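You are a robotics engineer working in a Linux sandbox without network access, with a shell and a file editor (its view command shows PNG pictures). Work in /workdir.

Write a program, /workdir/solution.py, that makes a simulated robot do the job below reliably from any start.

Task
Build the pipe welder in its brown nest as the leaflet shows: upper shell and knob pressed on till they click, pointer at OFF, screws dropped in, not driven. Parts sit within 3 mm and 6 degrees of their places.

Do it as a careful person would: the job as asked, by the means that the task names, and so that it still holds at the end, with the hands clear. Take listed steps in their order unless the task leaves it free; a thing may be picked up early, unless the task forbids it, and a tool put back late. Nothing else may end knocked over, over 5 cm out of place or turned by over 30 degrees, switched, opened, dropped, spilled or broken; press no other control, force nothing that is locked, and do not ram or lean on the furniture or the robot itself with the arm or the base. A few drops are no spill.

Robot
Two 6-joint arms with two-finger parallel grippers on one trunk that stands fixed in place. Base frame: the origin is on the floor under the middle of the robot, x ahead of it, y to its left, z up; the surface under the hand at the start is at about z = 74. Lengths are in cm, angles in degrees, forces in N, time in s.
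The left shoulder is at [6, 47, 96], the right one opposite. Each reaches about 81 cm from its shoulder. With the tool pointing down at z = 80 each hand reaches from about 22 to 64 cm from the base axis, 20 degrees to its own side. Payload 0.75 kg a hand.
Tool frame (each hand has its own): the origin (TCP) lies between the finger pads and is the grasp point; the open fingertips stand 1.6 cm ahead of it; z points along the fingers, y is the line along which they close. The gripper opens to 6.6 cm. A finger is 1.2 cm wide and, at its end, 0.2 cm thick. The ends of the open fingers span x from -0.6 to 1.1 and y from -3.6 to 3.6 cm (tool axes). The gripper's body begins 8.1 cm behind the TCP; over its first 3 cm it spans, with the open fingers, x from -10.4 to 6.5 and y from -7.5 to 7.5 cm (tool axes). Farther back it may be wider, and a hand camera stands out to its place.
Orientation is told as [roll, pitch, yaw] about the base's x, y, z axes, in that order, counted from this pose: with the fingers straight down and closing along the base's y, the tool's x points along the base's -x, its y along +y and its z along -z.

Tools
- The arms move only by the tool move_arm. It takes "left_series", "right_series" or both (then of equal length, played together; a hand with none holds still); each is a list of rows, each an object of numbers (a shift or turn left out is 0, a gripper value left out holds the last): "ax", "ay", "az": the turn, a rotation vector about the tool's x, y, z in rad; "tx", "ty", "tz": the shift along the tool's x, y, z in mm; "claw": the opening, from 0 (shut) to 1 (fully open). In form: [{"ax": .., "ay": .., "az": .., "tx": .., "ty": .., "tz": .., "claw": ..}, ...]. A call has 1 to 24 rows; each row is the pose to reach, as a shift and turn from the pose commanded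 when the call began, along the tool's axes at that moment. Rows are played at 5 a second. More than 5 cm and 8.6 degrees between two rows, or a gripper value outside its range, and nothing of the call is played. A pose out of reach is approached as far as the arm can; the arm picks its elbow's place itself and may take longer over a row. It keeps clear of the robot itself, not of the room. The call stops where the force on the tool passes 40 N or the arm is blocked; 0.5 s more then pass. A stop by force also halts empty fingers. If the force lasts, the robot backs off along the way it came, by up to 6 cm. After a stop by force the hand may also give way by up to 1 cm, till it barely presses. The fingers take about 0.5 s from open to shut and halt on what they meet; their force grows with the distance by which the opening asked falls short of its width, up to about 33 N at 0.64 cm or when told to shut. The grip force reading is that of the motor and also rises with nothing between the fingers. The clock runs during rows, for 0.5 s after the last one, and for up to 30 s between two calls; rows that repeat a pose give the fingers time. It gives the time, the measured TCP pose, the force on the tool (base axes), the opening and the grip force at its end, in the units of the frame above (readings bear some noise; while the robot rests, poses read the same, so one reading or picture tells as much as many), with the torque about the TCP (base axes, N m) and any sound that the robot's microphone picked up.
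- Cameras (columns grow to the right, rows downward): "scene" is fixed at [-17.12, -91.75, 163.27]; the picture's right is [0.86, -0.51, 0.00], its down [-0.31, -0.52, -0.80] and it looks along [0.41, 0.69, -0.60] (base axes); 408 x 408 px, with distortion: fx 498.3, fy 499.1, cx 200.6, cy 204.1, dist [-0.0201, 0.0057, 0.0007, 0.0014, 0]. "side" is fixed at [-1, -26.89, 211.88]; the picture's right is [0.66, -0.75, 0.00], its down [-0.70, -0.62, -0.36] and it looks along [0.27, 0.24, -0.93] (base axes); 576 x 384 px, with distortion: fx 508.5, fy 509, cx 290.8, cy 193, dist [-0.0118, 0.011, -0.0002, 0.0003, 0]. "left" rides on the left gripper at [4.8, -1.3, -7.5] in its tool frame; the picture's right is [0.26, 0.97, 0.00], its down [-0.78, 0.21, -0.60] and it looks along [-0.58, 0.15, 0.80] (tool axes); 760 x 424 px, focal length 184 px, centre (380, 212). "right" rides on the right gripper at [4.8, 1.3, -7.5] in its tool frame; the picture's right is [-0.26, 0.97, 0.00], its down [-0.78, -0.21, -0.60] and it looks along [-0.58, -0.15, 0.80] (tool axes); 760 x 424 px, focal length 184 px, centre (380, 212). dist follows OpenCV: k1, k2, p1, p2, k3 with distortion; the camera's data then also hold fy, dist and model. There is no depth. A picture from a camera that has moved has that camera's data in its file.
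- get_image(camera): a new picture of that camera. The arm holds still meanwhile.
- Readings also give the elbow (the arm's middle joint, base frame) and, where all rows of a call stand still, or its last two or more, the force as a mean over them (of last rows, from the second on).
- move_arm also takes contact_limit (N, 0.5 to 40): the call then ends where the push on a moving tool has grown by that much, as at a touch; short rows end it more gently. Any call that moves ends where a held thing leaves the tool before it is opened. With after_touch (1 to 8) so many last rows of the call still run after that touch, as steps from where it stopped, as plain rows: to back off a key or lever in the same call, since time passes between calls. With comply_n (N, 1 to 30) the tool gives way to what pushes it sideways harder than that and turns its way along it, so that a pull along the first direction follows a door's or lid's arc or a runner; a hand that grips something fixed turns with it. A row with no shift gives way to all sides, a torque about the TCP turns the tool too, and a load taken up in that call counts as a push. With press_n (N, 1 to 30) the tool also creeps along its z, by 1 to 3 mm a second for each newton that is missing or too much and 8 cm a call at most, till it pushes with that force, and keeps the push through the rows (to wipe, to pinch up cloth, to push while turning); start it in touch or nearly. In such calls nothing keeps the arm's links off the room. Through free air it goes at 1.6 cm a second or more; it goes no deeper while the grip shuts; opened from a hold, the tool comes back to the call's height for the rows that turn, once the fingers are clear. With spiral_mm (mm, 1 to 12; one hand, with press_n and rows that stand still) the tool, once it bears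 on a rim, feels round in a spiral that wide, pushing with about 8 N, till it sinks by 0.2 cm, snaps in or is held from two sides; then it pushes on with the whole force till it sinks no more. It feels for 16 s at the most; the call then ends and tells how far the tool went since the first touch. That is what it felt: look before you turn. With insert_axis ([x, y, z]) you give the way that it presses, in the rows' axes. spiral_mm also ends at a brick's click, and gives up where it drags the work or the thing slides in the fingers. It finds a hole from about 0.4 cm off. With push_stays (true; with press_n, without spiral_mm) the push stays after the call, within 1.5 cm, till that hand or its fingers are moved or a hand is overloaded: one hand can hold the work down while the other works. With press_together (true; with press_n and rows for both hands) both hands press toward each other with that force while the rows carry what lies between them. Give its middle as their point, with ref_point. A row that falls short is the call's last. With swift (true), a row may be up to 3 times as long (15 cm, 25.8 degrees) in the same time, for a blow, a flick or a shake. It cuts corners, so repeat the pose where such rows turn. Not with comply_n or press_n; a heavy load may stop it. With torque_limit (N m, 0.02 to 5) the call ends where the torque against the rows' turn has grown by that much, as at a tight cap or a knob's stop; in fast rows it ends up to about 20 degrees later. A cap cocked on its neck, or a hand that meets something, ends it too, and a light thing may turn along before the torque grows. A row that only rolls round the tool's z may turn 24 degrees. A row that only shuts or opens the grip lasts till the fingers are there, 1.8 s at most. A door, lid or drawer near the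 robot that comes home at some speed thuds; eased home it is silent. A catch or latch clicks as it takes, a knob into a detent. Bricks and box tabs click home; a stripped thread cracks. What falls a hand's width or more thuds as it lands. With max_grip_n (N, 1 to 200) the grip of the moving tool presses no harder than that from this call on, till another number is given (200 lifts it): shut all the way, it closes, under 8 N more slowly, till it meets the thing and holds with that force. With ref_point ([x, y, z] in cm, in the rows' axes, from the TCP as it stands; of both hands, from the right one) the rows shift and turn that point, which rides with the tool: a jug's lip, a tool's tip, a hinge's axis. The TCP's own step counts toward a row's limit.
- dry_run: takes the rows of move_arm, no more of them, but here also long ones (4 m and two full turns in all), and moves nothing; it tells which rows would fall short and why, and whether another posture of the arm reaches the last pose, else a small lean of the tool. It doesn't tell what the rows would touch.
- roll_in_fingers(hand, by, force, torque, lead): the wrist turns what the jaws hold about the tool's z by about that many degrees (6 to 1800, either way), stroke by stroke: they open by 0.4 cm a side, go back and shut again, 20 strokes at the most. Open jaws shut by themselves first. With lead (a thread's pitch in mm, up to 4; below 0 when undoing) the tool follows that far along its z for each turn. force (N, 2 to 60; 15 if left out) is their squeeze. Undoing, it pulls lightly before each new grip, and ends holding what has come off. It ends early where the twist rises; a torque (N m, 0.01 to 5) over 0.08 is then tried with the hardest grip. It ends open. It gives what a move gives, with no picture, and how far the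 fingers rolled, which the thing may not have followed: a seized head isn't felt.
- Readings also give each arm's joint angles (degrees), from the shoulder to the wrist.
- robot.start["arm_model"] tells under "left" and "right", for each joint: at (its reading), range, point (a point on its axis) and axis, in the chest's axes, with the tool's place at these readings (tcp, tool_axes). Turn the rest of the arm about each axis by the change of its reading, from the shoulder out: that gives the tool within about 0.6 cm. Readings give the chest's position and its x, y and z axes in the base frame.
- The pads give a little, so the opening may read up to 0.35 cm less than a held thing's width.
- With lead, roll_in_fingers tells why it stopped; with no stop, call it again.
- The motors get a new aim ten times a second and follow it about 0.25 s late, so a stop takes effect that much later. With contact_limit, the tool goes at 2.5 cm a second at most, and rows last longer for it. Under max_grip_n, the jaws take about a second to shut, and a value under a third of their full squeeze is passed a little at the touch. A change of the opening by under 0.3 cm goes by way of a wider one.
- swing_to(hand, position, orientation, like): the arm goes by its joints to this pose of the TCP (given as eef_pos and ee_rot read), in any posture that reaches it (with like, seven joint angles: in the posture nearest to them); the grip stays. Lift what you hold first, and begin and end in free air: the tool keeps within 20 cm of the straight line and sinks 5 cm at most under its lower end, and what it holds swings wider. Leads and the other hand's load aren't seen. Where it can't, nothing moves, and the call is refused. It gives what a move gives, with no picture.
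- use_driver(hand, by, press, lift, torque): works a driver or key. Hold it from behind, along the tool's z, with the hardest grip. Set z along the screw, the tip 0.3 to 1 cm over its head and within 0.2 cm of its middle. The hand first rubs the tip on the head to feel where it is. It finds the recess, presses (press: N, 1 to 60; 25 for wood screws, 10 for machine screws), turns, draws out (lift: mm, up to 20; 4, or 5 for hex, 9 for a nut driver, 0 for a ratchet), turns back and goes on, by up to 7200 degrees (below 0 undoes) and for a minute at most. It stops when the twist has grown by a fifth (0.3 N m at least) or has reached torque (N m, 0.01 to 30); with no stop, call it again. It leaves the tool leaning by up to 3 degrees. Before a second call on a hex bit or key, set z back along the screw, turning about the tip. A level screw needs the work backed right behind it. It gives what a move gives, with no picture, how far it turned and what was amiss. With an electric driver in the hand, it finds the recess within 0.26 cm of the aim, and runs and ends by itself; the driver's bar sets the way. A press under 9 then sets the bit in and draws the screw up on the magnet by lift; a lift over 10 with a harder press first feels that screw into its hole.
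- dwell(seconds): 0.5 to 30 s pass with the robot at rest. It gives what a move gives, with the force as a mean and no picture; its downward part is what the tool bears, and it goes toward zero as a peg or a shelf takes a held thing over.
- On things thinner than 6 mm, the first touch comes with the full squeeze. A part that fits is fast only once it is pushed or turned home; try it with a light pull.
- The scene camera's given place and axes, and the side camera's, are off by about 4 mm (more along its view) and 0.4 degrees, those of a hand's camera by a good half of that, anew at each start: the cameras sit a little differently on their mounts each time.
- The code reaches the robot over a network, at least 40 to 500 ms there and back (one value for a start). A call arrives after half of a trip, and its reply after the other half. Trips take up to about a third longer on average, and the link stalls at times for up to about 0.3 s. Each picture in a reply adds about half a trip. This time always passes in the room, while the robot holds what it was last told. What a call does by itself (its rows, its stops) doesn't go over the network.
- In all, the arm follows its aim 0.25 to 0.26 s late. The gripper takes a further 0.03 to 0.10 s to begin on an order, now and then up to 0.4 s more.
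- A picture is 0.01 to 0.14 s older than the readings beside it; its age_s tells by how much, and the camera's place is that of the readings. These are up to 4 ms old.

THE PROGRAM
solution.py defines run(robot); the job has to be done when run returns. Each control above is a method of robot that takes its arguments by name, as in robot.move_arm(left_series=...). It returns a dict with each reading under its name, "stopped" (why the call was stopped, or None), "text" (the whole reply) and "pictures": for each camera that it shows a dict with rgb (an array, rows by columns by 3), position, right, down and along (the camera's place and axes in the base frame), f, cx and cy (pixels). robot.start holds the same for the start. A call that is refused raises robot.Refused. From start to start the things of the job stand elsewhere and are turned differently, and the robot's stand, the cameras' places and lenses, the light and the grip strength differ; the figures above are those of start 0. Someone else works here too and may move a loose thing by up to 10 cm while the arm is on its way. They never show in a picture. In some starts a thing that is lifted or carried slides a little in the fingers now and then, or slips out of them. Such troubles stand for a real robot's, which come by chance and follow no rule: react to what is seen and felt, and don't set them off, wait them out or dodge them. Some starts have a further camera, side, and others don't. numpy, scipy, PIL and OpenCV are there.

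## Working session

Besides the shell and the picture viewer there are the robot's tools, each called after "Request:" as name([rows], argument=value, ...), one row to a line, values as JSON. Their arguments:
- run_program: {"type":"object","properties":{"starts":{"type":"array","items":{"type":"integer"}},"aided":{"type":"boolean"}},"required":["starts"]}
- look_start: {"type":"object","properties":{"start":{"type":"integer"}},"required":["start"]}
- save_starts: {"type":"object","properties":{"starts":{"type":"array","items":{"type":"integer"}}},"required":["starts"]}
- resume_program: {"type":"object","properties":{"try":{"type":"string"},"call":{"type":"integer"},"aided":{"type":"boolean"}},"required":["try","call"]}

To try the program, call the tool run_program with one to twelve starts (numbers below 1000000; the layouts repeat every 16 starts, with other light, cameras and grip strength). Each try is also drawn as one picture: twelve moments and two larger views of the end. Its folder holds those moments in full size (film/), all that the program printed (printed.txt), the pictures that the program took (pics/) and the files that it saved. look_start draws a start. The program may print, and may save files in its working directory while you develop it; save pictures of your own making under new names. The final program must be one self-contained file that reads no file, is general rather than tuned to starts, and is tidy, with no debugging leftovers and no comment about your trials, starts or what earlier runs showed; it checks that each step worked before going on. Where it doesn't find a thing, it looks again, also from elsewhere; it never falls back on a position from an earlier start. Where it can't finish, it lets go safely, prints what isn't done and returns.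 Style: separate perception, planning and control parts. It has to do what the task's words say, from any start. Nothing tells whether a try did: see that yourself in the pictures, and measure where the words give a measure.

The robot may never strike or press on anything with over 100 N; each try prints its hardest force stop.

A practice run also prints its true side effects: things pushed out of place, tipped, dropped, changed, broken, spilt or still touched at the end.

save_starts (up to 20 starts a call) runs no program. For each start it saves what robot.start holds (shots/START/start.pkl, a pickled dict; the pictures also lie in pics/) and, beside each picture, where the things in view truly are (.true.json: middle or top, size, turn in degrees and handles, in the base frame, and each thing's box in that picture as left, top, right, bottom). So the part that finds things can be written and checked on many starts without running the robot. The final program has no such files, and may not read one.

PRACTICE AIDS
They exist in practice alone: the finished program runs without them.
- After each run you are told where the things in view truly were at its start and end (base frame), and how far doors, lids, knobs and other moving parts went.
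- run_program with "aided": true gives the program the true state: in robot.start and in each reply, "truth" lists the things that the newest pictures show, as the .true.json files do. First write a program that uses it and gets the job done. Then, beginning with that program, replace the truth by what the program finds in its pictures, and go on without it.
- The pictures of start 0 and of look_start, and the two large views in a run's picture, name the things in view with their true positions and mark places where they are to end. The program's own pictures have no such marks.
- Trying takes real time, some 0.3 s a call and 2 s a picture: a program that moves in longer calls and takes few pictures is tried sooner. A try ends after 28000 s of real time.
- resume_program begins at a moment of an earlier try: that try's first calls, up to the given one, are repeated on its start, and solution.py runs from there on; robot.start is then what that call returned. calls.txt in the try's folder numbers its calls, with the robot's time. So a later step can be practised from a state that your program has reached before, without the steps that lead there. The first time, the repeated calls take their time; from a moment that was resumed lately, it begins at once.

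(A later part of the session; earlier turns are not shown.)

```bash
cd /workdir; cat src/j_work.py
```

```text
# ======================================================================================
# The job: handling the parts
# ======================================================================================

SCREW_SQUEEZE = 12.0
TOUCH = 4.5
HARDEST_PRESS = 13.0
ATTEMPTS = 10


class Load:
    """A part in a hand. held is its pose in the tool's frame, goal the pose that it is to take.

    pinch: the part's point between the fingertips. twist: the turn about its axis with which it is set down.
    """

    def __init__(self, name, move, held):
        self.name, self.kind, self.move, self.arm = name, KINDS[name], move, move.arm
        self.held, self.pinch, self.support = held, apply(inverse(held), TIP), 0.0
        self.goal, self.twist, self.views, self.tries, self.mishaps = move.goal, pose(), [], 0, 0
        self.least_gap = max(self.arm.gap - 0.4, self.arm.gap / 2)

    def refine(self, view, scene):
        """Finds the part's pose in the tool's frame anew, as it may have slid or turned."""
        if not self.is_held():
            raise Mishap("the %s slipped out" % self.name)
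        if self.kind.screw or self.kind.stem and self.tries:
            self._refine_by_ends(view)
        elif not self.kind.stem:
            self._refine_by_edges(view, scene.backdrop([self.name], apply(view.tool, TIP)))

    def _refine_by_ends(self, view):
        self.views = self.views[-1:] + [view]
        if len(self.views) == 2:
            self.held = inverse(view.tool) @ self._by_ends(view.tool @ self.held, view.tool[:3, 1])

    def _by_ends(self, place, closing):
        sight = StemSight(self.views, place, self.kind)
        note("rod", self.arm.gap, sight.head, sight.end, sight.end_noise, screw=sight)
        return sight.pose(0.06, 0.2, closing)

    def _refine_by_edges(self, view, others):
        """One picture hardly tells depth, so a pose leaves the last one only by turning, or by sliding one way."""
        def fit_from(pitch=0, x=0, z=0, doubts=(0.05, 3.0, 0.05)):
            start, expected = (view.tool @ shifted(pitched(held, pitch), (x, 0, z)) for held in (self.held, pinched))
            prior = belief([doubts[0], 0.03, doubts[2]], [1.2, doubts[1], 1.2], view.tool)
            return Fit([view], self.kind.shape, start, carried(prior, start[:3, 3] - apply(view.tool, TIP)), others,
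                       (6, 4, 3, 2), 3.0 if self.kind.big else 2.0, expected)

        hidden, view.hidden = view.hidden, view.bare
        pinched = shifted(self.held, TIP - apply(self.held, self.pinch))
        fit = first = fit_from() if self.support else fit_from(doubts=(0.07, 2.0, 0.15))
        if fit.support < max(0.92 * self.support, 0.3):
            fits = [fit_from(pitch=pitch, doubts=(doubt, 5, doubt)) for size, doubt in ((7, 0.07), (16, 0.15), (28, 0.2))
                    for pitch in (-size, size)]
            fits += [fit_from(x=x, doubts=(0.2, 2, 0.04)) for x in (-0.4, 0.4)]
            fits += [fit_from(z=z, doubts=(0.04, 2, 0.2)) for z in (-0.3, 0.3, 0.7)]
            other = max(fits, key=lambda found: found.support)
            fit = other if other.support > fit.support * (1.06 if self.kind.big else 1.17) + 0.02 else fit
        view.hidden = hidden
        note("held", self.name, "%.2f" % fit.support, fit.count, difference(self.held, inverse(view.tool) @ fit.place), "" if fit is first else "other %.2f" % first.support, fit=fit)
        self.held = inverse(view.tool) @ fit.place
        if fit is not first or not self.support:
            self.pinch = apply(inverse(self.held), TIP)
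        self.support = max(fit.support, 0.95 * self.support)

    def is_held(self):
        return self.arm.gap > self.least_gap

    def place(self):
        return self.arm.tool @ self.held

    def miss(self):
        return apply(self.goal, self.kind.nose) - apply(self.place(), self.kind.nose)

    def height(self):
        return -self.miss()[2]

    def bearing(self):
        """The force with which the part bears on something, friction in the joints included."""
        return self.arm.force[2] + self.kind.weight

    def entered(self):
        return self.height() < self.kind.sure + 0.07

    def touched_at(self, height):
        """Corrects the part's depth before the camera by the height at which it met its seat's rim."""
        excess = height - self.kind.entry - 0.06 * bool(self.kind.slant)
        sight = (apply(self.held, self.kind.nose) - self.arm.camera.mount[:3, 3]) * [1, 0, 1]
        if abs(excess) < 0.35 and not self.kind.big:
            self.held = shifted(self.held, -0.6 * excess * sight / (self.arm.tool[2, :3] @ sight))
            self.pinch = apply(inverse(self.held), TIP)

    def sides(self):
        """The level directions along and across the fingers' closing; the second one flips from try to try."""
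        across = unit(self.tool_at(0)[:3, 1] * [1, 1, 0])
        return across, np.cross(UP, across) * (-1) ** self.tries

    def hand(self):
        """The tool's pose in the frame of the goal."""
        return inverse(self.held)

    def tool_at(self, height):
        """The tool's pose that holds the part at a height over its goal."""
        return shifted(self.goal, height * UP) @ self.hand()

    def landing(self):
        """The pose in which the part comes down. A part without a chamfer comes with one edge first."""
        along = self.sides()[1]
        tipping = np.r_[0.1 * along + 0.05 * UP, np.radians(self.kind.slant) * np.cross(along, UP)]
        return nudged(self.goal, tipping) if self.kind.slant else self.goal

    def lower(self, height, force, stride=0.4):
        """Goes down to a height over the goal, or till the part bears on something with a force."""
        for step in range(12):
            way = self.height() - height
            if way < 0.04 or self.bearing() > force:
                break
            self.arm.sink(min(way + 0.05, stride), 0.14)


class HeldScrew(Load):
    """A screw, held by its head. The head stays put between the fingers, but the shank may swing.

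    misses: where its tip has met the shell beside the hole.
    """

    OFFSETS = np.array(list(itertools.product(np.arange(-0.24, 0.25, 0.03), np.arange(-0.45, 0.46, 0.03))))

    def __init__(self, name, move, held):
        super().__init__(name, move, held)
        self.misses, self.touches = [], 0

    def is_held(self):
        return self.arm.grip > 1.5

    def _by_ends(self, place, closing):
        sight = ScrewSight(self.views, place)
        note("rod", self.arm.gap, sight.end, sight.clarity, lean_of(self.place()), screw=sight)
        return sight.pose(0.005, 0.3, closing)

    def hand(self):
        """The hand stays turned as planned for a screw that hangs a little askew: the hole rights it."""
        planned, upright = self.move.grasp.hand, inverse(self.held)
        hand = blend(upright, planned, min(1.0, (7 + 10 * self.mishaps) / (angle_between(planned, upright) + 0.01)))
        return shifted(hand, -apply(hand @ self.held, self.kind.nose))

    def _level_axes(self):
        across = self.sides()[0]
        return np.array([across, np.cross(UP, across)])

    def landing(self):
        """Aims where the tip most likely finds the hole, after the misses so far."""
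        def chance(tips, holes):
            return 0.8 * np.exp(-np.sum((tips - holes) ** 2, -1) / (2 * 0.11 ** 2))

        odds = (1 + np.sum((self.OFFSETS / [0.09, 0.18]) ** 2, 1)) ** -2
        for miss in self.misses:
            odds = odds * (1 - chance(miss, self.OFFSETS))
        aim = self.OFFSETS[(chance(self.OFFSETS[:, None], self.OFFSETS) @ odds).argmax()]
        return shifted(self.goal, aim @ self._level_axes())

    def touched_at(self, height):
        """Notes a miss, and corrects how deep the screw sits by the height at which it met the shell."""
        self.misses.append(self._level_axes() @ -self.miss())
        excess = height - self.kind.entry + 0.07
        if abs(excess) < 0.35:
            self.touches += 1
            self.held = self.held @ pose(-max(excess, -0.2) / (self.touches + 0.7) * UP)

    def straighten(self):
        """Brings the head over the hole that the tip has entered."""
        offset = (self.goal[:3, 3] - apply(self.place(), RodSight.HEAD)) * [1, 1, 0]
        if length(offset) > 0.15:
            self.arm.sweep(offset / 2, offset + 0.04 * unit(offset), offset)

    def is_in_hole(self, view, hole):
        """Whether a view shows the shank ending at a hole, and not going down past the shell."""
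        head = apply(view.tool @ self.held, RodSight.HEAD)
        place = pose(head, spin(np.cross(UP, unit(head - hole)))) @ pose(-RodSight.HEAD)
        sight = ScrewSight([view], place, RodSight.HEAD[2] - length(head - hole))
        note("hole", sight.end, sight.clarity, self.arm.gap, state(self), screw=sight)
        return sight.clarity > 0.3 and abs(sight.end[0]) < 0.22 and -0.32 < sight.end[1] < 0.2


class Worker:
    """Picks the parts up and sets them in."""

    def __init__(self, lookout):
        self.lookout, self.scene, self.arms = lookout, lookout.scene, lookout.arms
        self.load, self.upset, self.squeeze = None, False, 15.0
        self.failed, self.tamped = [], False

    def approach(self, name, move):
        """Brings the open fingers round a part. Returns the pose that the tool should have."""
        arm, grasp, scene, kind, lookout = move.arm, move.grasp, self.scene, KINDS[name], self.lookout
        lookout.use(arm)
        scene.places[name] = move.start
        tool, judge = grasp.twisted(move.start, move.twist) @ grasp.hand, Judge(scene.relief([name]))
        gap = judge.opening(tool, grasp.gap(move.twist))
        rise = apply(move.start, kind.skin)[:, 2].max() - apply(tool, finger_points(gap))[:, 2].min()
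        arm.travel(shifted(tool, (rise + 0.8) * UP), max(gap, 2.5), CRUISE)
        view = lookout.look(arm)
        doubt = 0.06 if scene.at_home(name) else 0.09 if view.placed else 0.2
        tipping = 0.7 if lean_of(move.start) < 3 else 3.0
        fit = lookout.measure(name, [view], move.start, [doubt, doubt, 0.04 * tipping], [tipping, tipping, 2.5])
        if not scene.at_home(name) and fit.support < 0.35 and lookout.shows(name, view, fit.place) < 0.1:
            raise Mishap("the %s isn't where it was" % name)
        scene.places[name] = fit.place
        tool = arm.tool @ inverse(view.tool) @ grasp.twisted(fit.place, move.twist) @ grasp.hand
        miss = arm.home_in(tool, across=0.08 if kind.screw else 0.12, gap=gap, clear=np.clip(rise - 0.5, 0, 1))
        note("near", name, gap, miss, arm.force[2])
        if length(miss[:2]) > 0.35 or miss[2] < -0.4:
            raise Mishap("the fingers don't get round the %s" % name)
        for step in range(3 if np.ptp(apply(fit.place, kind.skin)[:, 2]) < 0.7 else 0):
            if arm.force[2] < TOUCH:
                arm.sink(0.12)
        return tool

    def pick(self, name, move):
        """Takes a part up."""
        arm, grasp, kind = move.arm, move.grasp, KINDS[name]
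        tool, asked = self.approach(name, move), 0.0
        if kind.screw:
            asked = np.clip(0.48 - 0.64 * SCREW_SQUEEZE / self.squeeze, 0.08, 0.2)
            arm.set_gap(min(arm.gap, 1.6))
        arm.close(asked, grasp.width > 0.6)
        held = inverse(arm.tool) @ tool @ inverse(grasp.hand)
        held = shifted(inverse(grasp.hand), (apply(held, apply(grasp.hand, TIP)) - TIP) * [1, 0, 1])
        note("grip", name, arm.gap, arm.grip, arm.force[2])
        if not max(grasp.width - 0.45, asked + 0.05) < arm.gap < grasp.width + 0.3:
            raise Mishap("the fingers missed the %s" % name)
        self.squeeze = max(self.squeeze, arm.grip)
        load = (HeldScrew if kind.screw else Load)(name, move, held)
        load.twist = inverse(self.target(load)) @ move.goal
        arm.rise(3.5)
        self.load = load
        load.refine(self.lookout.look(arm, load), self.scene)

    def target(self, load):
        """The load's goal in the scene. Its own goal also allows for the arm's error."""
        return (self.scene.seat(load.name) if load.move.to_seat else load.move.goal) @ load.twist

    def is_reachable(self, load):
        """Whether the hand can bring a load to its goal, the way that it now sits in the fingers."""
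        arm, tool = load.arm, load.tool_at(0)
        if not arm.chain.reaches(arm.chain.forward(arm.calibration.joints(tool)), 0.3):
            return False
        if angle_between(load.held, inverse(load.move.grasp.hand)) < 4:
            return True
        judge = Judge(self.scene.relief([load.name]))
        return judge.relief.room(apply(tool, BODY_POINTS), 0.2) > 0 and judge.fingers_room(tool, arm.gap, 0.0) > -0.5

    def carry(self, load, height):
        """Brings a load over its goal, or over one that looks alike if it has turned in the fingers."""
        arm = load.arm
        for attempt in range(3):
            if not self.is_reachable(load):
                _, goal = Judge(self.scene.relief([load.name])).best(
                    arm, load.hand(), [load.goal @ twist for twist in load.kind.alike()], arm.gap, height, 0.35, 0.4)
                if goal is None:
                    break
                load.twist, load.goal = load.twist @ inverse(load.goal) @ goal, goal
            hanging = apply(arm.tool, TIP)[2] - apply(load.place(), load.kind.skin)[:, 2].min()
            arm.travel(load.tool_at(height), None, CRUISE + hanging)
            self.sight(load)
            if self.is_reachable(load):
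                return
        raise Mishap("the %s has turned in the fingers" % load.name)

    def sight(self, load):
        """Measures the load and its goal in one picture."""
        view = self.lookout.look(load.arm, load)
        if load.move.to_seat and self.scene.seated:
            self.lookout.find_shell(view)
        load.refine(view, self.scene)
        load.goal = load.arm.tool @ inverse(view.tool) @ self.target(load)

    def set_down(self, load):
        """Stands a load on the bench."""
        load.arm.glide(load.tool_at(0.5), step=0.6)
        load.lower(-0.15, 5.0)
        self.scene.places[load.name] = self.target(load) @ inverse(load.goal) @ shifted(load.place(), -load.height() * UP)
        self.let_go(load)

    def let_go(self, load):
        """Opens the fingers as far as there is room, and lifts them clear."""
        arm, width, judge = load.arm, load.move.grasp.width, Judge(self.scene.relief([load.name]))
        tool = self.target(load) @ inverse(load.goal) @ arm.tool
        top = apply(load.place(), load.kind.skin)[:, 2].max()
        arm.relax()
        self.load, gap = None, judge.widest(tool, width)
        arm.set_gap(gap)
        note("open", gap, arm.gap, arm.grip, arm.force[2])
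        if arm.gap > gap + 0.05 and arm.grip > 1.5:
            gap = min(arm.gap + 0.4, FULL_GAP)
            arm.set_gap(gap)
        wider = judge.widest(shifted(tool, 0.5 * UP), width)
        if wider > gap + 0.3:
            arm.rise(0.6)
            arm.set_gap(wider)
        arm.rise(max(top - apply(arm.tool, finger_points(arm.gap))[:, 2].min() + 1.0, 1.0))

    def land(self, load):
        """Lowers a load onto its seat's rim, or past it."""
        kind = load.kind
        hover = kind.entry + (0.3 if kind.big or kind.screw else 0.25)
        load.arm.home_in(shifted(load.landing(), hover * UP) @ load.hand(), apply(load.held, kind.nose),
                         0.06 if kind.screw else 0.08, 0.15, 3)
        load.lower(kind.sure, TOUCH, 0.19)

    def feel_round(self, load):
        """Slides a load that lightly bears on a rim to and fro, and follows it down where it gives."""
        arm, (across, along) = load.arm, load.sides()
        if load.bearing() > 6:
            arm.push(UP * min(0.035 * (load.bearing() - 4), 0.3))
        if not load.kind.slant:
            toward = unit(load.miss() * [1, 1, 0])
            arm.sweep(*[toward * reach for reach in (0.2, 0.35, 0.35, 0, 0)])
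            load.lower(load.kind.sure, TOUCH - 1, 0.15)
        if not load.entered():
            miss = load.miss() * [1, 1, 0]
            middle, end = miss @ across, miss @ along - 0.24
            arm.sweep(*[across * (middle + side) + along * reach for side, reach in zip(
                [0.3, 0.3, -0.3, -0.3] * 3, np.linspace(end + 0.42, end, 12))], miss - 0.1 * along, miss - 0.1 * UP)
            load.lower(load.kind.sure, TOUCH, 0.15)

    def try_entry(self, load):
        """Lands a load on its seat and feels for the way in. Tells whether it went in."""
        self.land(load)
        trace = [state(load)]
        rim = load.height()
        for attempt in range(0 if load.kind.screw else 2):
            before = load.height()
            if not load.entered():
                self.feel_round(load)
                trace += [state(load)]
            if load.height() > before - 0.1:
                break
        note("TRY", load.name, "IN" if load.entered() else "no", *trace)
        if load.entered():
            return True
        load.touched_at(rim)
        return False

    def feed_screw(self, load):
        """Lets a screw that seems to have entered down its hole. Tells whether it is in."""
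        kind = load.kind
        load.lower(kind.entry - 0.55, TOUCH, 0.22)
        if load.height() < kind.entry - 0.4:
            view = self.lookout.look(load.arm, load)
            if load.is_in_hole(view, apply(self.scene.seat(load.name), kind.entry * UP)):
                load.straighten()
                load.lower(kind.drop, 7.0)
                note("down", state(load))
                return load.height() < kind.entry - 0.75
        load.touched_at(load.height())
        return False

    def push_home(self, load):
        """Takes a load that has entered down to where it can be let go. Tells whether it got there."""
        arm, kind, heard = load.arm, load.kind, len(load.arm.sounds)
        if not kind.stem:
            load.refine(self.lookout.look(arm, load), self.scene)
        note("in", state(load), lean_of(load.place()))
        if load.height() > kind.entry - 0.12 or lean_of(load.place()) > kind.slant + 4:
            return False
        load.lower(kind.drop, 7.0)
        for wiggle in range(3):
            if load.height() > kind.drop + 0.15 and len(arm.sounds) == heard:
                miss = load.miss() * [1, 1, 0]
                arm.sweep(*[miss + [x, y, 0] for x, y in circle(0, 0, 0.2, 6)], miss)
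                load.lower(kind.drop, 7.0)
                note("wiggle", state(load))
        if load.name == "pointer knob" and load.height() < 0.35 and len(arm.sounds) == heard:
            load.lower(-0.3, 9.0)
        note("down", state(load))
        if kind.crown and load.tries and not kind.big:
            return load.height() < kind.entry - 0.27 and length(load.miss()[:2]) < 0.2
        return load.height() < kind.drop + 0.25 and length(load.miss()[:2]) < 0.33

    def insert(self, load):
        """Brings a load from over its seat into it, and lets it go."""
        arm, kind = load.arm, load.kind
        finish = self.feed_screw if kind.screw else self.push_home
        while not (self.try_entry(load) and finish(load)):
            load.tries += 1
            if load.tries % (6 if kind.stands else 16) == 0:
                raise Mishap("the %s doesn't go in" % load.name)
            arm.rise(max(kind.entry + 0.7 - load.height(), 0.3))
            if kind.screw or kind.stem:
                load.views = [self.lookout.look(arm, load)]
                arm.rise(1.0)
            self.sight(load)
            if not self.is_reachable(load):
                self.carry(load, kind.entry + 1.2)
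        self.scene.places[load.name] = self.target(load)
        self.let_go(load)

    def is_seated(self, name, arm):
        """Checks with a look whether a part that was let go sits in its seat."""
        arm.set_gap(max(arm.gap, min(arm.gap + 1.5, 4.0)))
        found = self.lookout.standing(name, [self.lookout.look(arm)], self.scene.places[name])
        if found is None or not found.plausible:
            return False
        self.scene.places[name] = found.place
        return self.scene.in_seat(name)

    def catches(self):
        """How many catches hold, going by the sounds."""
        return self.lookout.sounds.count("snap") - self.lookout.sounds.count("pop")

    def press(self, point, force, way):
        """Presses on a point with shut fingertips, till something clicks, a force is reached or a way is made."""
        choice = Judge(self.scene.relief()).pressing(self.arms, point + 0.3 * UP)
        if choice is None:
            return
        arm, tool = choice
        self.lookout.use(arm)
        arm.travel(shifted(tool, 1.5 * UP), 0, CRUISE)
        view, before = self.lookout.look(arm), self.catches()
        tool = arm.tool @ inverse(view.tool) @ tool
        arm.home_in(shifted(tool, 0.2 * UP), across=0.15, along=0.2, tries=2)
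        for step in range(12):
            arm.sink(0.2)
            note("press", apply(arm.tool, TIP) - point, arm.force, arm.sounds)
            if arm.force[2] > force or self.catches() != before or tool[2, 3] - arm.tool[2, 3] > way + 0.3:
                break
        arm.rise(2.5)

    def tamp(self, name):
        """Presses lightly on a part that has stuck on the way into its seat."""
        crown = KINDS[name].crown
        point = apply(self.scene.places[name], crown)
        note("TAMP", name)
        self.press(point, 7.0, point[2] - apply(self.scene.seat(name), crown)[2] + 0.3)
        self.tamped = True

    def latch(self):
        """Presses the seated parts that have a catch until each has clicked. Tells whether they all hold."""
        names = [name for name in self.scene.seated if KINDS[name].buttons]
        for name in names[::-1]:
            for button in KINDS[name].buttons:
                if self.catches() < len(names):
                    self.press(apply(self.scene.seat(name), button), HARDEST_PRESS, 1.0)
        return self.catches() >= len(names)

    def recover(self, keep=True):
        """Gets the hand clear after a mishap. What it still holds is stood on the bench, unless it would fall over."""
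        load, arm = self.load, self.lookout.active
        if load is None and 0.05 < arm.gap < 6:
            arm.set_gap(arm.gap + 0.5)
        if load is not None:
            self.scene.places[load.name] = load.place()
            load.mishaps += 1
        arm.rise(max(1.0, CRUISE - 1 - apply(arm.tool, TIP)[2]))
        if load is not None and not load.is_held():
            self.load = None
        elif load is not None and (load.kind.stands or load.mishaps > 2 or not keep):
            load.move = Planner(self.scene, [arm], load.name).put_back(load.move, load.held)
            load.goal, load.twist = load.move.goal, pose()
            arm.travel(load.tool_at(2.0), None, CRUISE + 2)
            self.set_down(load)
        self.upset = False

    def take(self, name):
        """Plans a part's next move, and picks it up."""
        move = Planner(self.scene, self.arms, name, self.failed).next_move()
        if move is None:
            raise Mishap("no hand can take the %s as it lies" % name)
        note("PLAN", name, move.arm.side, move.grasp.width, move.grasp.lean, move.twist, move.to_seat, move.cost)
        self.failed.append(move.grasp)
        self.tamped = False
        self.pick(name, move)

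    def deliver(self, load):
        """Ends a load's move. Tells whether it then sits in its seat."""
        if not load.move.to_seat:
            self.carry(load, 1.5)
            self.set_down(load)
            self.failed.pop()
            return False
        self.carry(load, load.kind.entry + 1.2)
        self.insert(load)
        return self.is_seated(load.name, load.arm)

    def advance(self, name, jammed):
        """Does what a part that is in sight needs next. Tells whether it then sits in its seat."""
        scene = self.scene
        if self.load is None:
            if scene.in_seat(name) and not jammed:
                return True
            if KINDS[name].crown and scene.over_seat(name) and not self.tamped:
                self.tamp(name)
                return False
            self.take(name)
        return self.deliver(self.load)

    def install(self, name):
        """Does one part's step of the leaflet. Tells whether that worked."""
        scene, jammed, self.failed = self.scene, False, []
        for attempt in range(ATTEMPTS):
            note("ATTEMPT", name, attempt, snapshot=(self, name))
            try:
                if self.upset:
                    self.recover()
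                if name not in scene.seated:
                    if self.load is None and not self.lookout.locate(name, attempt > 0):
                        return False
                    seated, jammed = self.advance(name, jammed), False
                    if not seated:
                        continue
                    scene.seat_part(name)
                if self.latch():
                    return True
                if KINDS[name].buttons:
                    scene.seated.remove(name)
                    jammed = True
            except Mishap as mishap:
                note("MISHAP", str(mishap))
                self.upset = True
        return False

    def withdraw(self):
        """Lets go of what is held and takes both hands away."""
        for attempt in range(4):
            try:
                if self.upset or self.load:
                    self.recover(keep=False)
                for arm in self.arms:
                    self.lookout.park(arm)
                return
            except Mishap:
                self.upset = True


def pitched(held, degrees):
    """A held part's pose after it has turned about the line between the fingertips."""
    return pose(TIP) @ turn("y", degrees) @ pose(-TIP) @ held
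```

```bash
cd /workdir; cat src/h_plan.py src/i_look.py src/k_run.py
```

```text
# ======================================================================================
# Planning: grasps, and ways to bring a part to its seat
# ======================================================================================


def finger_points(gap):
    """Points on the fingers, in the tool's frame."""
    points = []
    for rise in np.r_[np.arange(0, 2.5, 0.2), np.arange(2.5, 7.1, 0.75)]:
        inner, outer = gap / 2 + FINGER_TAPER * rise, gap / 2 + 0.2 + 0.43 * min(rise, 5.6)
        xs = np.linspace(-0.13 - 0.365 * rise, 0.84 + (0.2 if rise < 5 else 0.3) * rise, 5 + int(rise))
        points += [(x, sign * y, TIP_Z - rise) for x in xs for y in (inner, outer) for sign in (-1, 1)]
    return np.array(points)


BODY_POINTS = np.array([(x, y, z) for z in (-8.1, -11.1, -15.0) for x, half in (
    (-10.4, 3.0), (-8.0, 3.0), (-5.5, 3.0), (-3.0, 7.5), (0.0, 7.5), (3.0, 7.5), (4.8, 3.5), (6.5, 3.5))
                        for y in np.linspace(-half, half, 7)])
BODY_GUARD = np.array([(9.1, 0, -9), (-6, 0, -9)] + [(x, side * y, -9) for side in (-1, 1)
                                                     for x, y in ((0, 10.7), (7, 7.5), (-4.5, 7.5))])
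STAND_EDGE = 15.2
BENCH_EDGE = -19.0
LEANS = (0, 8, -8, 16, -16, 24, -24, 32, -32, 40, -38, 46, -44, 52)
OPENING, LETTING_GO = 0.9, 0.36
DETOUR = 20.0


class Grasp:
    """A way to hold a part: hand is the tool's pose in the part's frame, bite the point's offset from the fingertips."""

    def __init__(self, cost, point, yaw, width, lean, bite, spare):
        self.cost, self.point, self.width, self.lean, self.spare = cost, np.array(point, float), width, lean, spare
        self.hand = pose(point) @ turn("z", yaw - 90) @ DOWN @ turn("y", -lean) @ pose(-TIP - bite)

    def gap(self, twist=0.0):
        """The opening with which the fingers come down."""
        return min(self.width + OPENING + abs(twist) / 40, FULL_GAP)

    def twisted(self, place, twist):
        """The pose into which the closing fingers turn a part."""
        pivot = apply(place, self.point)
        return pose(pivot) @ turn("z", twist) @ pose(-pivot) @ place


def grasps_of(kind, upright=True):
    leans = LEANS if upright else LEANS + (90, -90, 70, -70, 110, -110, 136, -136, 128, -128, 142, -142)
    if kind.screw and upright:
        leans = [lean for lean in leans if lean >= 0]
    return [Grasp(3 * rank + 12 * back + kind.big * max(0, abs(lean) - 20), point, yaw + flip, width, lean,
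                  kind.bite + back * UP, rank >= len(kind.grips))
            for rank, (point, yaw, width) in enumerate(kind.grips + kind.spare) for flip in (0, 180) for lean in leans
            for back in ((0,) if upright else (0, 0.2, 0.35))]


def tool_lean(tool):
    return 180 - lean_of(tool)


class Judge:
    """Rates poses of a hand among the things on the bench. Lower is better; None means impossible."""

    def __init__(self, relief):
        self.relief = relief
        self._fingers = {}

    def fingers_room(self, tool, gap, margin):
        gap = round(gap, 1)
        if gap not in self._fingers:
            self._fingers[gap] = finger_points(gap)
        return self.relief.room(apply(tool, self._fingers[gap]), margin)

    def widest(self, tool, width):
        """How wide there is room to open the fingers round a part."""
        spare = next((spare for spare in (1.2, 0.9, 0.7, 0.5) if self.fingers_room(tool, width + spare, 0.1) > 0), LETTING_GO)
        return min(width + spare, FULL_GAP)

    def opening(self, tool, least):
        """The opening with which the fingers best come down round a part."""
        spare = next((spare for spare in (0.9, 0.6, 0.3) if self.fingers_room(tool, least + spare, 0.4) > 0), 0)
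        return min(least + spare, FULL_GAP)

    def reach(self, arm, tool, lift):
        chain = arm.chain
        if chain.stretch(tool) < -4:
            return None
        for height in (lift, 0):
            joints = arm.calibration.joints(shifted(tool, height * UP))
            read = chain.forward(joints)
            if not chain.reaches(read, 0.7) or apply(read, BODY_GUARD)[:, 0].min() < STAND_EDGE:
                return None
        return (4 * max(0.0, 2.5 - chain.stretch(read)) + 1.5 * max(0.0, joints[1] - 65)
                + 0.2 * max(0.0, abs(joints[5]) - 140) + 0.5 * max(0.0, 30 - joints[4]))

    def hand(self, arm, tool, gap, lift, sink=0.0):
        """sink: how much higher than planned the hand may let go."""
        if tool[2, 2] > -0.56 or abs(tool[2, 1]) > 0.45:
            return None
        cost = self.reach(arm, tool, lift)
        if cost is None or self.relief.room(apply(tool, BODY_POINTS), 0.6) < 0.3:
            return None
        for margin, penalty in ((0.4, 0), (0.2, 4), (0.1, 10), (0.0, 25)):
            if self.fingers_room(tool, gap, margin) + sink > 0.02:
                return cost + penalty + 40 * abs(tool[2, 1])
        return None

    def best(self, arm, hand, places, gap, lift, lean_cost, sink=0.0):
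        """The cost and the best of some poses of a part that look alike."""
        rated = []
        for place in places:
            tool = place @ hand
            cost = self.hand(arm, tool, gap, lift, sink)
            if cost is not None:
                spun = abs(arm.chain.solve(tool)[5])
                rated.append((cost + lean_cost * tool_lean(tool) + 0.01 * spun, place))
        return min(rated, key=lambda item: item[0]) if rated else (None, None)

    def vantage(self, arm, point, distance, slope, spun, gap):
        """A free pose from which the camera has a point in view; slope tells how obliquely."""
        bearing = arm.chain.bearing(point)
        options = itertools.product(range(-20, 57, 4), range(-90, 91, 15), (0, 3, 6), (0, 2, 4, 6))
        for lean, swivel, farther, outward in sorted(options, key=lambda item: np.abs(item) @ (0.1, 0.05, 0.7, 0.7)):
            tool = turn("z", bearing) @ turn("y", -lean) @ turn("z", spun + swivel) @ DOWN
            aim = [4.8 - slope * (distance + farther), 0, distance + farther - 7.5]
            tool = shifted(tool, point + [outward, 0, 0] - apply(tool, aim))
            cost = self.reach(arm, tool, 0)
            if cost is not None and cost < 3 and self.relief.room(apply(tool, BODY_POINTS), 1.5) > 1.5 and \
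                    self.fingers_room(tool, gap, 1.0) > 1:
                return tool
        return None

    def pressing(self, arms, point):
        """The arm and the pose with which shut fingertips best press on a point, or None."""
        rated = []
        for arm, lean in itertools.product(arms, LEANS[:9]):
            hand = Grasp(0, (0, 0, 0.5 * abs(np.sin(np.radians(lean)))), 0, 0, lean, 0, False).hand
            cost, place = self.best(arm, hand, [flat_pose(*point, yaw) for yaw in range(0, 360, 20)], 0, 3.0, 0.5, 0.2)
            if cost is not None:
                rated.append((cost, arm, place @ hand))
        return min(rated, key=lambda item: item[0])[1:] if rated else None


class Move:
    """One pick and place: the arm, the grasp, and the part's pose before and after.

    twist: how far the closing fingers turn the part.
    """

    def __init__(self, cost, arm, grasp, start, twist, goal=None, to_seat=False):
        self.cost, self.arm, self.grasp, self.start, self.twist = cost, arm, grasp, start, twist
        self.goal, self.to_seat = goal, to_seat

    def ending(self, cost, goal, to_seat):
        return Move(self.cost + cost, self.arm, self.grasp, self.start, self.twist, goal, to_seat)


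def cheapest(moves):
    return min((move for move in moves if move is not None), key=lambda move: move.cost, default=None)


class Planner:
    """Finds the next move for a part: straight to its seat, or to a free spot from which that is easier.

    Grasps like those that have failed count as dearer.
    """

    def __init__(self, scene, arms, name, failed=()):
        self.scene, self.arms, self.name, self.kind = scene, arms, name, KINDS[name]
        self.judge = Judge(scene.relief(without=[name]))
        self.place = scene.places[name]
        self.grasps = grasps_of(self.kind, lean_of(self.place) < 45)
        for grasp, other in itertools.product(self.grasps, failed):
            grasp.cost += (other.width == grasp.width) * (10 if abs(other.lean - grasp.lean) < 10 else 5)
        seats = [scene.seat(name) @ twist for twist in self.kind.alike()]
        self.endings = []
        for arm, grasp in itertools.product(arms, self.grasps):
            cost, goal = self.judge.best(arm, grasp.hand, seats, grasp.width + LETTING_GO, self.kind.entry + 1.5, 0.35,
                                         min(0.3, self.kind.entry / 2))
            if cost is not None and not (grasp.spare and self.kind.stands):
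                self.endings.append((cost + 2 * DETOUR * grasp.spare, arm, grasp, goal))
        self.endings.sort(key=lambda item: item[0] + item[2].cost)

    def pick(self, arm, grasp, place, twists=(0,)):
        for twist in twists:
            starts = [place @ alike for alike in self.kind.alike(True)]
            turned = [grasp.twisted(start, twist) for start in starts] if twist else starts
            cost, best = self.judge.best(arm, grasp.hand, turned, grasp.gap(twist), 3.0, 0.2)
            if cost is not None:
                start = next(start for start, other in zip(starts, turned) if other is best)
                return Move(cost + grasp.cost + abs(twist), arm, grasp, start, twist)
        return None

    def picks(self, place, count, twists=(0,)):
        moves = [self.pick(arm, grasp, place, twists) for arm, grasp in itertools.product(self.arms, self.grasps)]
        return sorted(filter(None, moves), key=lambda move: move.cost)[:count]

    def put(self, picks, spots):
        """The best move that sets the part down in one of some poses."""
        rated = [(pick, self.judge.best(pick.arm, pick.grasp.hand, spots, pick.grasp.gap(), 3.0, 0.2)) for pick in picks]
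        return cheapest(pick.ending(cost + DETOUR, spot, False) for pick, (cost, spot) in rated if cost is not None)

    def direct(self, place):
        best = None
        for cost, arm, grasp, goal in self.endings:
            if best is not None and cost + grasp.cost >= best.cost:
                break
            pick = self.pick(arm, grasp, place)
            best = cheapest([best, pick and pick.ending(cost, goal, True)])
        return best

    def free_spots(self, side, near):
        """Poses of the part on one of its sides, on level ground with room round them, nearest to a point first."""
        kind, relief = self.kind, self.judge.relief
        side = shifted(side, -apply(side, kind.middle) * [1, 1, 0] - apply(side, kind.skin)[:, 2].min() * UP)
        body = np.unique(np.round(apply(side, kind.skin) * [2, 2, 0]) / 2, axis=0)
        base = body * (0.6 if kind.big else 2.0)
        grid = np.array(list(itertools.product(np.arange(-36, 39, 2.0), np.arange(-15, 12, 2.0), [0.0])))
        grid[:, 2] = relief.height(apply(self.scene.station, grid), 0.0)[0]
        for x, y, level in grid[np.argsort(np.linalg.norm(apply(self.scene.station, grid) - near, axis=1))]:
            for yaw in range(0, 360, 30) if level < 1.1 else ():
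                spot = flat_pose(x, y, level, yaw)
                points, spot = apply(spot, body), self.scene.station @ spot
                if points[:, 1].min() > BENCH_EDGE + 1 and points[:, 0].max() < 40 and \
                        relief.room(apply(spot, body), 0.8 if kind.big else 1.8) > -0.1 and \
                        relief.height(apply(spot, base), 0.0)[0].min() > level - 0.1:
                    yield spot @ side

    def detour(self, to_beat, twists=(0,)):
        """The best move to an upright pose from which the part can go to its seat."""
        picks = self.picks(self.place, None, twists)
        picks = [pick for pick in picks if abs(pick.grasp.lean) < 56][:14]
        if not picks or not self.endings:
            return None
        best, floor = None, DETOUR + picks[0].cost + self.endings[0][0]
        for count, spot in enumerate(self.free_spots(pose(), self.place[:3, 3]) if floor < to_beat else ()):
            way = 0.05 * length(spot[:3, 3] - self.place[:3, 3]) + 0.01 * count
            if floor + way + 2 >= to_beat:
                break
            move = self.put(picks, [spot])
            onward = self.direct(spot) if move is not None and move.cost + way < to_beat else None
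            if onward is not None and move.cost + onward.cost + way < to_beat:
                best, to_beat = move, move.cost + onward.cost + way
        return best

    def turn_round(self):
        """A move that lays a fallen part so that it can then be stood up, or taken to its seat."""
        picks = self.picks(self.place, 30)
        sides = [side for side, _ in self.kind.sides() if 45 < lean_of(side) < 135]
        if lean_of(self.place) < 135:
            sides = [min(sides, key=lambda side: length(side[2, :3] - self.place[2, :3]))]
        if self.kind.turns == ROUND:
            sides = [side @ alike for side in sides for alike in self.kind.alike()[::2]]
        standing = [grasp for grasp in self.grasps if 36 < abs(grasp.lean) < 56]
        for side in sides if picks else ():
            handy = picks[0].arm.chain.shoulder * [1, 0.6, 0] + [32, 0, BENCH_Z]
            for spot in itertools.islice(self.free_spots(side, handy), 240):
                move = self.put(picks, [spot])
                if move is not None and not self.kind.stands:
                    if self.direct(spot):
                        return move
                elif move is not None:
                    onward = filter(None, (self.pick(move.arm, grasp, spot) for grasp in standing))
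                    upright = [shifted(turn("z", yaw), apply(spot, self.kind.middle) * [1, 1, 0]
                                       + apply(spot, self.kind.skin)[:, 2].min() * UP) for yaw in range(0, 360, 30)]
                    if self.put(list(onward), upright):
                        return move
        return None

    def put_back(self, move, held):
        """A move that stands a held part on the bench, with the hand turned as it was meant to be if need be."""
        for hand in (inverse(held), move.grasp.hand):
            for spot in itertools.islice(self.free_spots(pose(), self.place[:3, 3]), 600):
                if self.judge.hand(move.arm, spot @ hand, move.grasp.gap(), 3.0) is not None:
                    return Move(0, move.arm, move.grasp, self.place, 0, spot @ hand @ held)
        return Move(0, move.arm, move.grasp, self.place, 0, move.start @ move.grasp.hand @ held)

    def next_move(self):
        if not self.kind.stands:
            return self.direct(self.place) or (self.turn_round() if lean_of(self.place) > 45 else None)
        if lean_of(self.place) > 45:
            return self.detour(np.inf) or self.turn_round()
        direct = self.direct(self.place)
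        return self.detour(np.inf if direct is None else direct.cost) or direct or self.detour(np.inf, (14, -14, 28, -28))
# ======================================================================================
# The job: looking round
# ======================================================================================

CRUISE = BENCH_Z + 8.0
PARKED = {"left": flat_pose(28, 45, 100, -5) @ DOWN, "right": flat_pose(28, -45, 100, 5) @ DOWN}
OUTER_SIDE = {"left": -1, "right": 1}
ROUNDS = {"left": [(-12, -11), (-27, -11), (-42, -11), (-42, 3), (-28, 10), (-13, 8)],
          "right": [(5, -11), (20, -11), (35, -11), (35, 3), (20, 3), (4, 3), (4, 15), (19, 16), (35, 15), (31, 26)]}
LOOK_ALIKE = ["lamp keeper", "rocker switch", "mains inlet", "pointer knob"]


class Lookout:
    """Takes the hands' cameras round, and keeps the scene up to date."""

    def __init__(self, robot):
        self.robot, self.sounds = robot, []
        self.arms = [Arm(robot, side, self.sounds) for side in ("left", "right")]
        self.scene, self.active = None, None

    def use(self, arm):
        """Parks the other arm."""
        for other in self.arms:
            if other is not arm and self.active is not arm:
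                self.park(other)
        self.active = arm

    def park(self, arm):
        if length((arm.tool - PARKED[arm.side])[:3, 3]) > 4:
            arm.travel(PARKED[arm.side], cruise=CRUISE + 3)

    def look(self, arm, load=None):
        """A view from a hand's camera, placed by the station."""
        picture, view = arm.look()
        if load is None and arm.camera.mount_views < 4 and arm.gap > 1:
            arm.camera.learn_mount(picture, arm.gap)
            view = arm.camera.view(picture, arm.gap)
        view.bare = view.hidden
        if load is not None:
            view.cover(load.kind.shape.moved(view.tool @ load.held), 5)
        scene = self.scene
        others = join([BENCH_TOP.moved(scene.station)] + scene.solids([load.name] if load else []))
        fit = arm.camera.locate(view, STATION, scene.station, others)
        view.placed = fit.support > 0.4
        note("look", arm.side, "%.2f" % fit.support, fit.count, difference(arm.calibration.tool(view.joints), view.tool))
        return view

    def visit(self, arm, point, distance, slope=0.14, spun=0.0, gap=FULL_GAP):
        """A list with the view of a point from a distance; it is empty if the arm can't get there."""
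        tool = Judge(self.scene.relief()).vantage(arm, point, distance, slope, spun, gap)
        if tool is None:
            return []
        self.use(arm)
        arm.travel(tool, gap, CRUISE)
        return [self.look(arm)]

    def find_station(self):
        """Finds the station with the fixed cameras, or else with those of the hands."""
        pictures = self.robot.start["pictures"]
        fixed = [camera for camera in pictures if camera not in OUTER_SIDE]
        station, match = find_station([pictures[camera] for camera in fixed])
        if match < 0.25:
            for arm in self.arms:
                self.park(arm)
            station, match = find_station([self.robot.get_image(camera=camera)["pictures"][camera] for camera in pictures])
        if match < 0.15:
            raise Mishap("the nest isn't in sight")
        self.scene = Scene(station)

    def calibrate(self, arm):
        """Shows a hand's camera the station from several sides."""
        side = OUTER_SIDE[arm.side]
        arm.camera.learn_mount(self.robot.start["pictures"][arm.side], arm.gap)
        for attempt in range(3):
            views = []
            for x, y, distance, spun, gap in ((9, 0, 28, 0, FULL_GAP), (9, -2, 21, 50, 4), (18, 0, 18, -50, 2.5),
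                                              (9, 2, 17, -100 * side, 1.5)):
                point = apply(self.scene.station, [side * x, y - 3 * attempt, 1])
                views += self.visit(arm, point, distance, spun=spun + 20 * attempt, gap=gap)
            if sum(view.placed for view in views) >= 3:
                return views
            arm.calibration.forget()
        raise Mishap("the %s camera doesn't make out the station" % arm.side)

    def make_round(self, arm, points):
        return [view for x, y in points
                for view in self.visit(arm, apply(self.scene.station, [x, y, 1]), 21, spun=25 * OUTER_SIDE[arm.side])]

    def prepare(self):
        """Finds the station, the leaflet and the parts."""
        self.find_station()
        views = []
        for arm in self.arms:
            views += self.calibrate(arm) + self.make_round(arm, ROUNDS[arm.side][:6])
        self.scene.leaflet = find_leaflet(views, self.scene.station)
        views += self.make_round(self.arms[1], ROUNDS["right"][6:])
        self.take_stock(views, self.scene.loose())

    def take_stock(self, views, names, near=None, reach=0.0):
        found = Stock(self.scene, views, names).take(names, near, reach) if views else {}
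        for name, finding in found.items():
            note("found", name, "sc %.1f q %.2f sup %.2f" % (finding.score, finding.quality, finding.fit.support), apply(inverse(self.scene.station), apply(finding.place, KINDS[name].middle)), "yaw %.0f lean %.0f" % (yaw_of(finding.place), lean_of(finding.place)), fit=finding.fit)
            self.scene.places[name] = finding.place
        return found

    def arms_near(self, point):
        """Both arms, the handier one first."""
        return sorted(self.arms, key=lambda arm: length(point - arm.chain.shoulder) - 8 * (arm is self.active))

    def inspect(self, name):
        """Looks closely at where a part was last seen. Tells whether it is there."""
        scene, kind, point = self.scene, KINDS[name], self.scene.middle(name)
        views = []
        for arm in self.arms_near(point):
            for spun in () if views else sorted((-45, 45), key=lambda angle: abs(angle - arm.joints[5])):
                views += self.visit(arm, point, 19 if kind.big else 14, 0.3 if kind.big else 0.5, spun)
        if not views:
            return False
        standing = next((self.standing(name, views, place) for place in scene.stands(name)
                         if length(apply(place, kind.middle) - point) < 3), None)
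        names = [other for other in LOOK_ALIKE if other in scene.loose()] if name in LOOK_ALIKE else [name]
        found = Stock(scene, views, names).assign(names, point, 0.6 * kind.radius + 1, name)
        for other, finding in found.items():
            note("close", other, "sc %.1f q %.2f sup %.2f" % (finding.score, finding.quality, finding.fit.support), difference(scene.places.get(other, pose()), finding.place), "lean %.0f" % lean_of(finding.place), fit=finding.fit)
            scene.places[other] = finding.place
        if standing and standing.plausible and (name not in found or standing.fit.support > 0.7 * found[name].fit.support):
            scene.places[name] = standing.place
            return True
        return name in found

    def search(self, name, near):
        """Looks for a part round a point, then all over the bench. Tells whether it was found."""
        scene = self.scene
        scene.places.pop(name, None)
        if near is not None:
            x, y, _ = apply(inverse(scene.station), near)
            points = [(x, y)] + [(np.clip(x + dx, -48, 40), np.clip(y + dy, -13, 26)) for dx, dy in circle(0, 0, 8, 4)]
            views = self.make_round(self.arms_near(near)[0], points)
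            names = [other for other in scene.loose()
                     if other not in scene.places or length(scene.middle(other) - near) < 16]
            if name in self.take_stock(views, names, near, 16):
                return True
        views = [view for arm in self.arms for view in self.make_round(arm, ROUNDS[arm.side])]
        return name in self.take_stock(views, scene.loose())

    def locate(self, name, handled):
        """Makes sure of a part's pose. Tells whether it was found."""
        scene, kind = self.scene, KINDS[name]
        if not handled and scene.at_home(name):
            return True
        near = scene.middle(name) if name in scene.places else None
        if near is not None and self.inspect(name):
            return True
        for place in scene.stands(name) if handled else ():
            if near is None or length(apply(place, kind.middle) - near) > 3:
                scene.places[name] = place
                if self.inspect(name):
                    return True
        return any(self.search(name, point) and self.inspect(name) for point in (near, None))

    def measure(self, name, views, place, shift, turning, expected=None):
        """The fit of a part near a pose, give or take a shift and a turn."""
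        kind = KINDS[name]
        middle = apply(place, kind.middle)
        prior = carried(belief(shift, turning), place[:3, 3] - middle)
        reach = int(np.clip(np.max(shift) * 25, 4, 10))
        fit = Fit(views, kind.shape, place, prior, self.scene.backdrop([name], middle), (reach, max(3, reach // 2), 3, 2),
                  3.0 if kind.big else 2.0, expected)
        note("measure", name, "%.2f" % fit.support, fit.count, difference(place, fit.place), fit=fit)
        return fit

    def spot(self, name, views, place):
        """What some views show round a pose of a part, set against all else that is there."""
        kind, scene = KINDS[name], self.scene
        ground = Relief(scene.station, [(BENCH_TOP + STATION).moved(scene.station)] + scene.solids([name]))
        middle = apply(place, kind.middle)
        return Spot(middle, [Evidence(view, ground) for view in views], ground, scene.backdrop([name], middle),
                    kind.radius + 0.3)

    def standing(self, name, views, place):
        """The finding of a part in or over one of its stands, or None if the views don't show that place."""
        spot = self.spot(name, views, place)
        found = spot.standing(name, place) if spot.patches else None
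        note("standing", name, *(["sc %.1f q %.2f sup %.2f" % (found.score, found.quality, found.fit.support), difference(place, found.place), found.plausible] if found else []), fit=found and found.fit)
        return found

    def shows(self, name, view, place):
        """How well a view's colours bear out a part in a pose, from -1 to 1."""
        spot = self.spot(name, [view], place)
        if not spot.patches:
            return 0.0
        explained, _, area = spot.best_shift(KINDS[name], place, np.zeros((1, 3)), 1500, spot.backdrop)
        note("shows", name, "%.2f of %.1f" % (explained / max(area, 0.1), area))
        return explained / max(area, 0.1)

    def find_shell(self, view):
        """Refines the place of what is built so far, by the shell that shows most. It has some play in its nest."""
        scene = self.scene
        name = "upper shell" if "upper shell" in scene.seated else "lower shell"
        fit = self.measure(name, [view], scene.places[name], [0.08, 0.08, 0.04], [0.15, 0.15, 0.7],
                           scene.seat("lower shell") @ KINDS[name].seat)
        if fit.support > 0.25:
            scene.seat_part(name, fit.place)


def run(robot):
    lookout = Lookout(robot)
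    try:
        lookout.prepare()
    except Mishap as mishap:
        print("Nothing is built:", mishap)
        return
    worker, steps = Worker(lookout), list(KINDS)
    while steps and worker.install(steps[0]):
        steps.pop(0)
    worker.withdraw()
    print("Not done: " + ", ".join(steps) if steps else "The pipe welder is built.")
```

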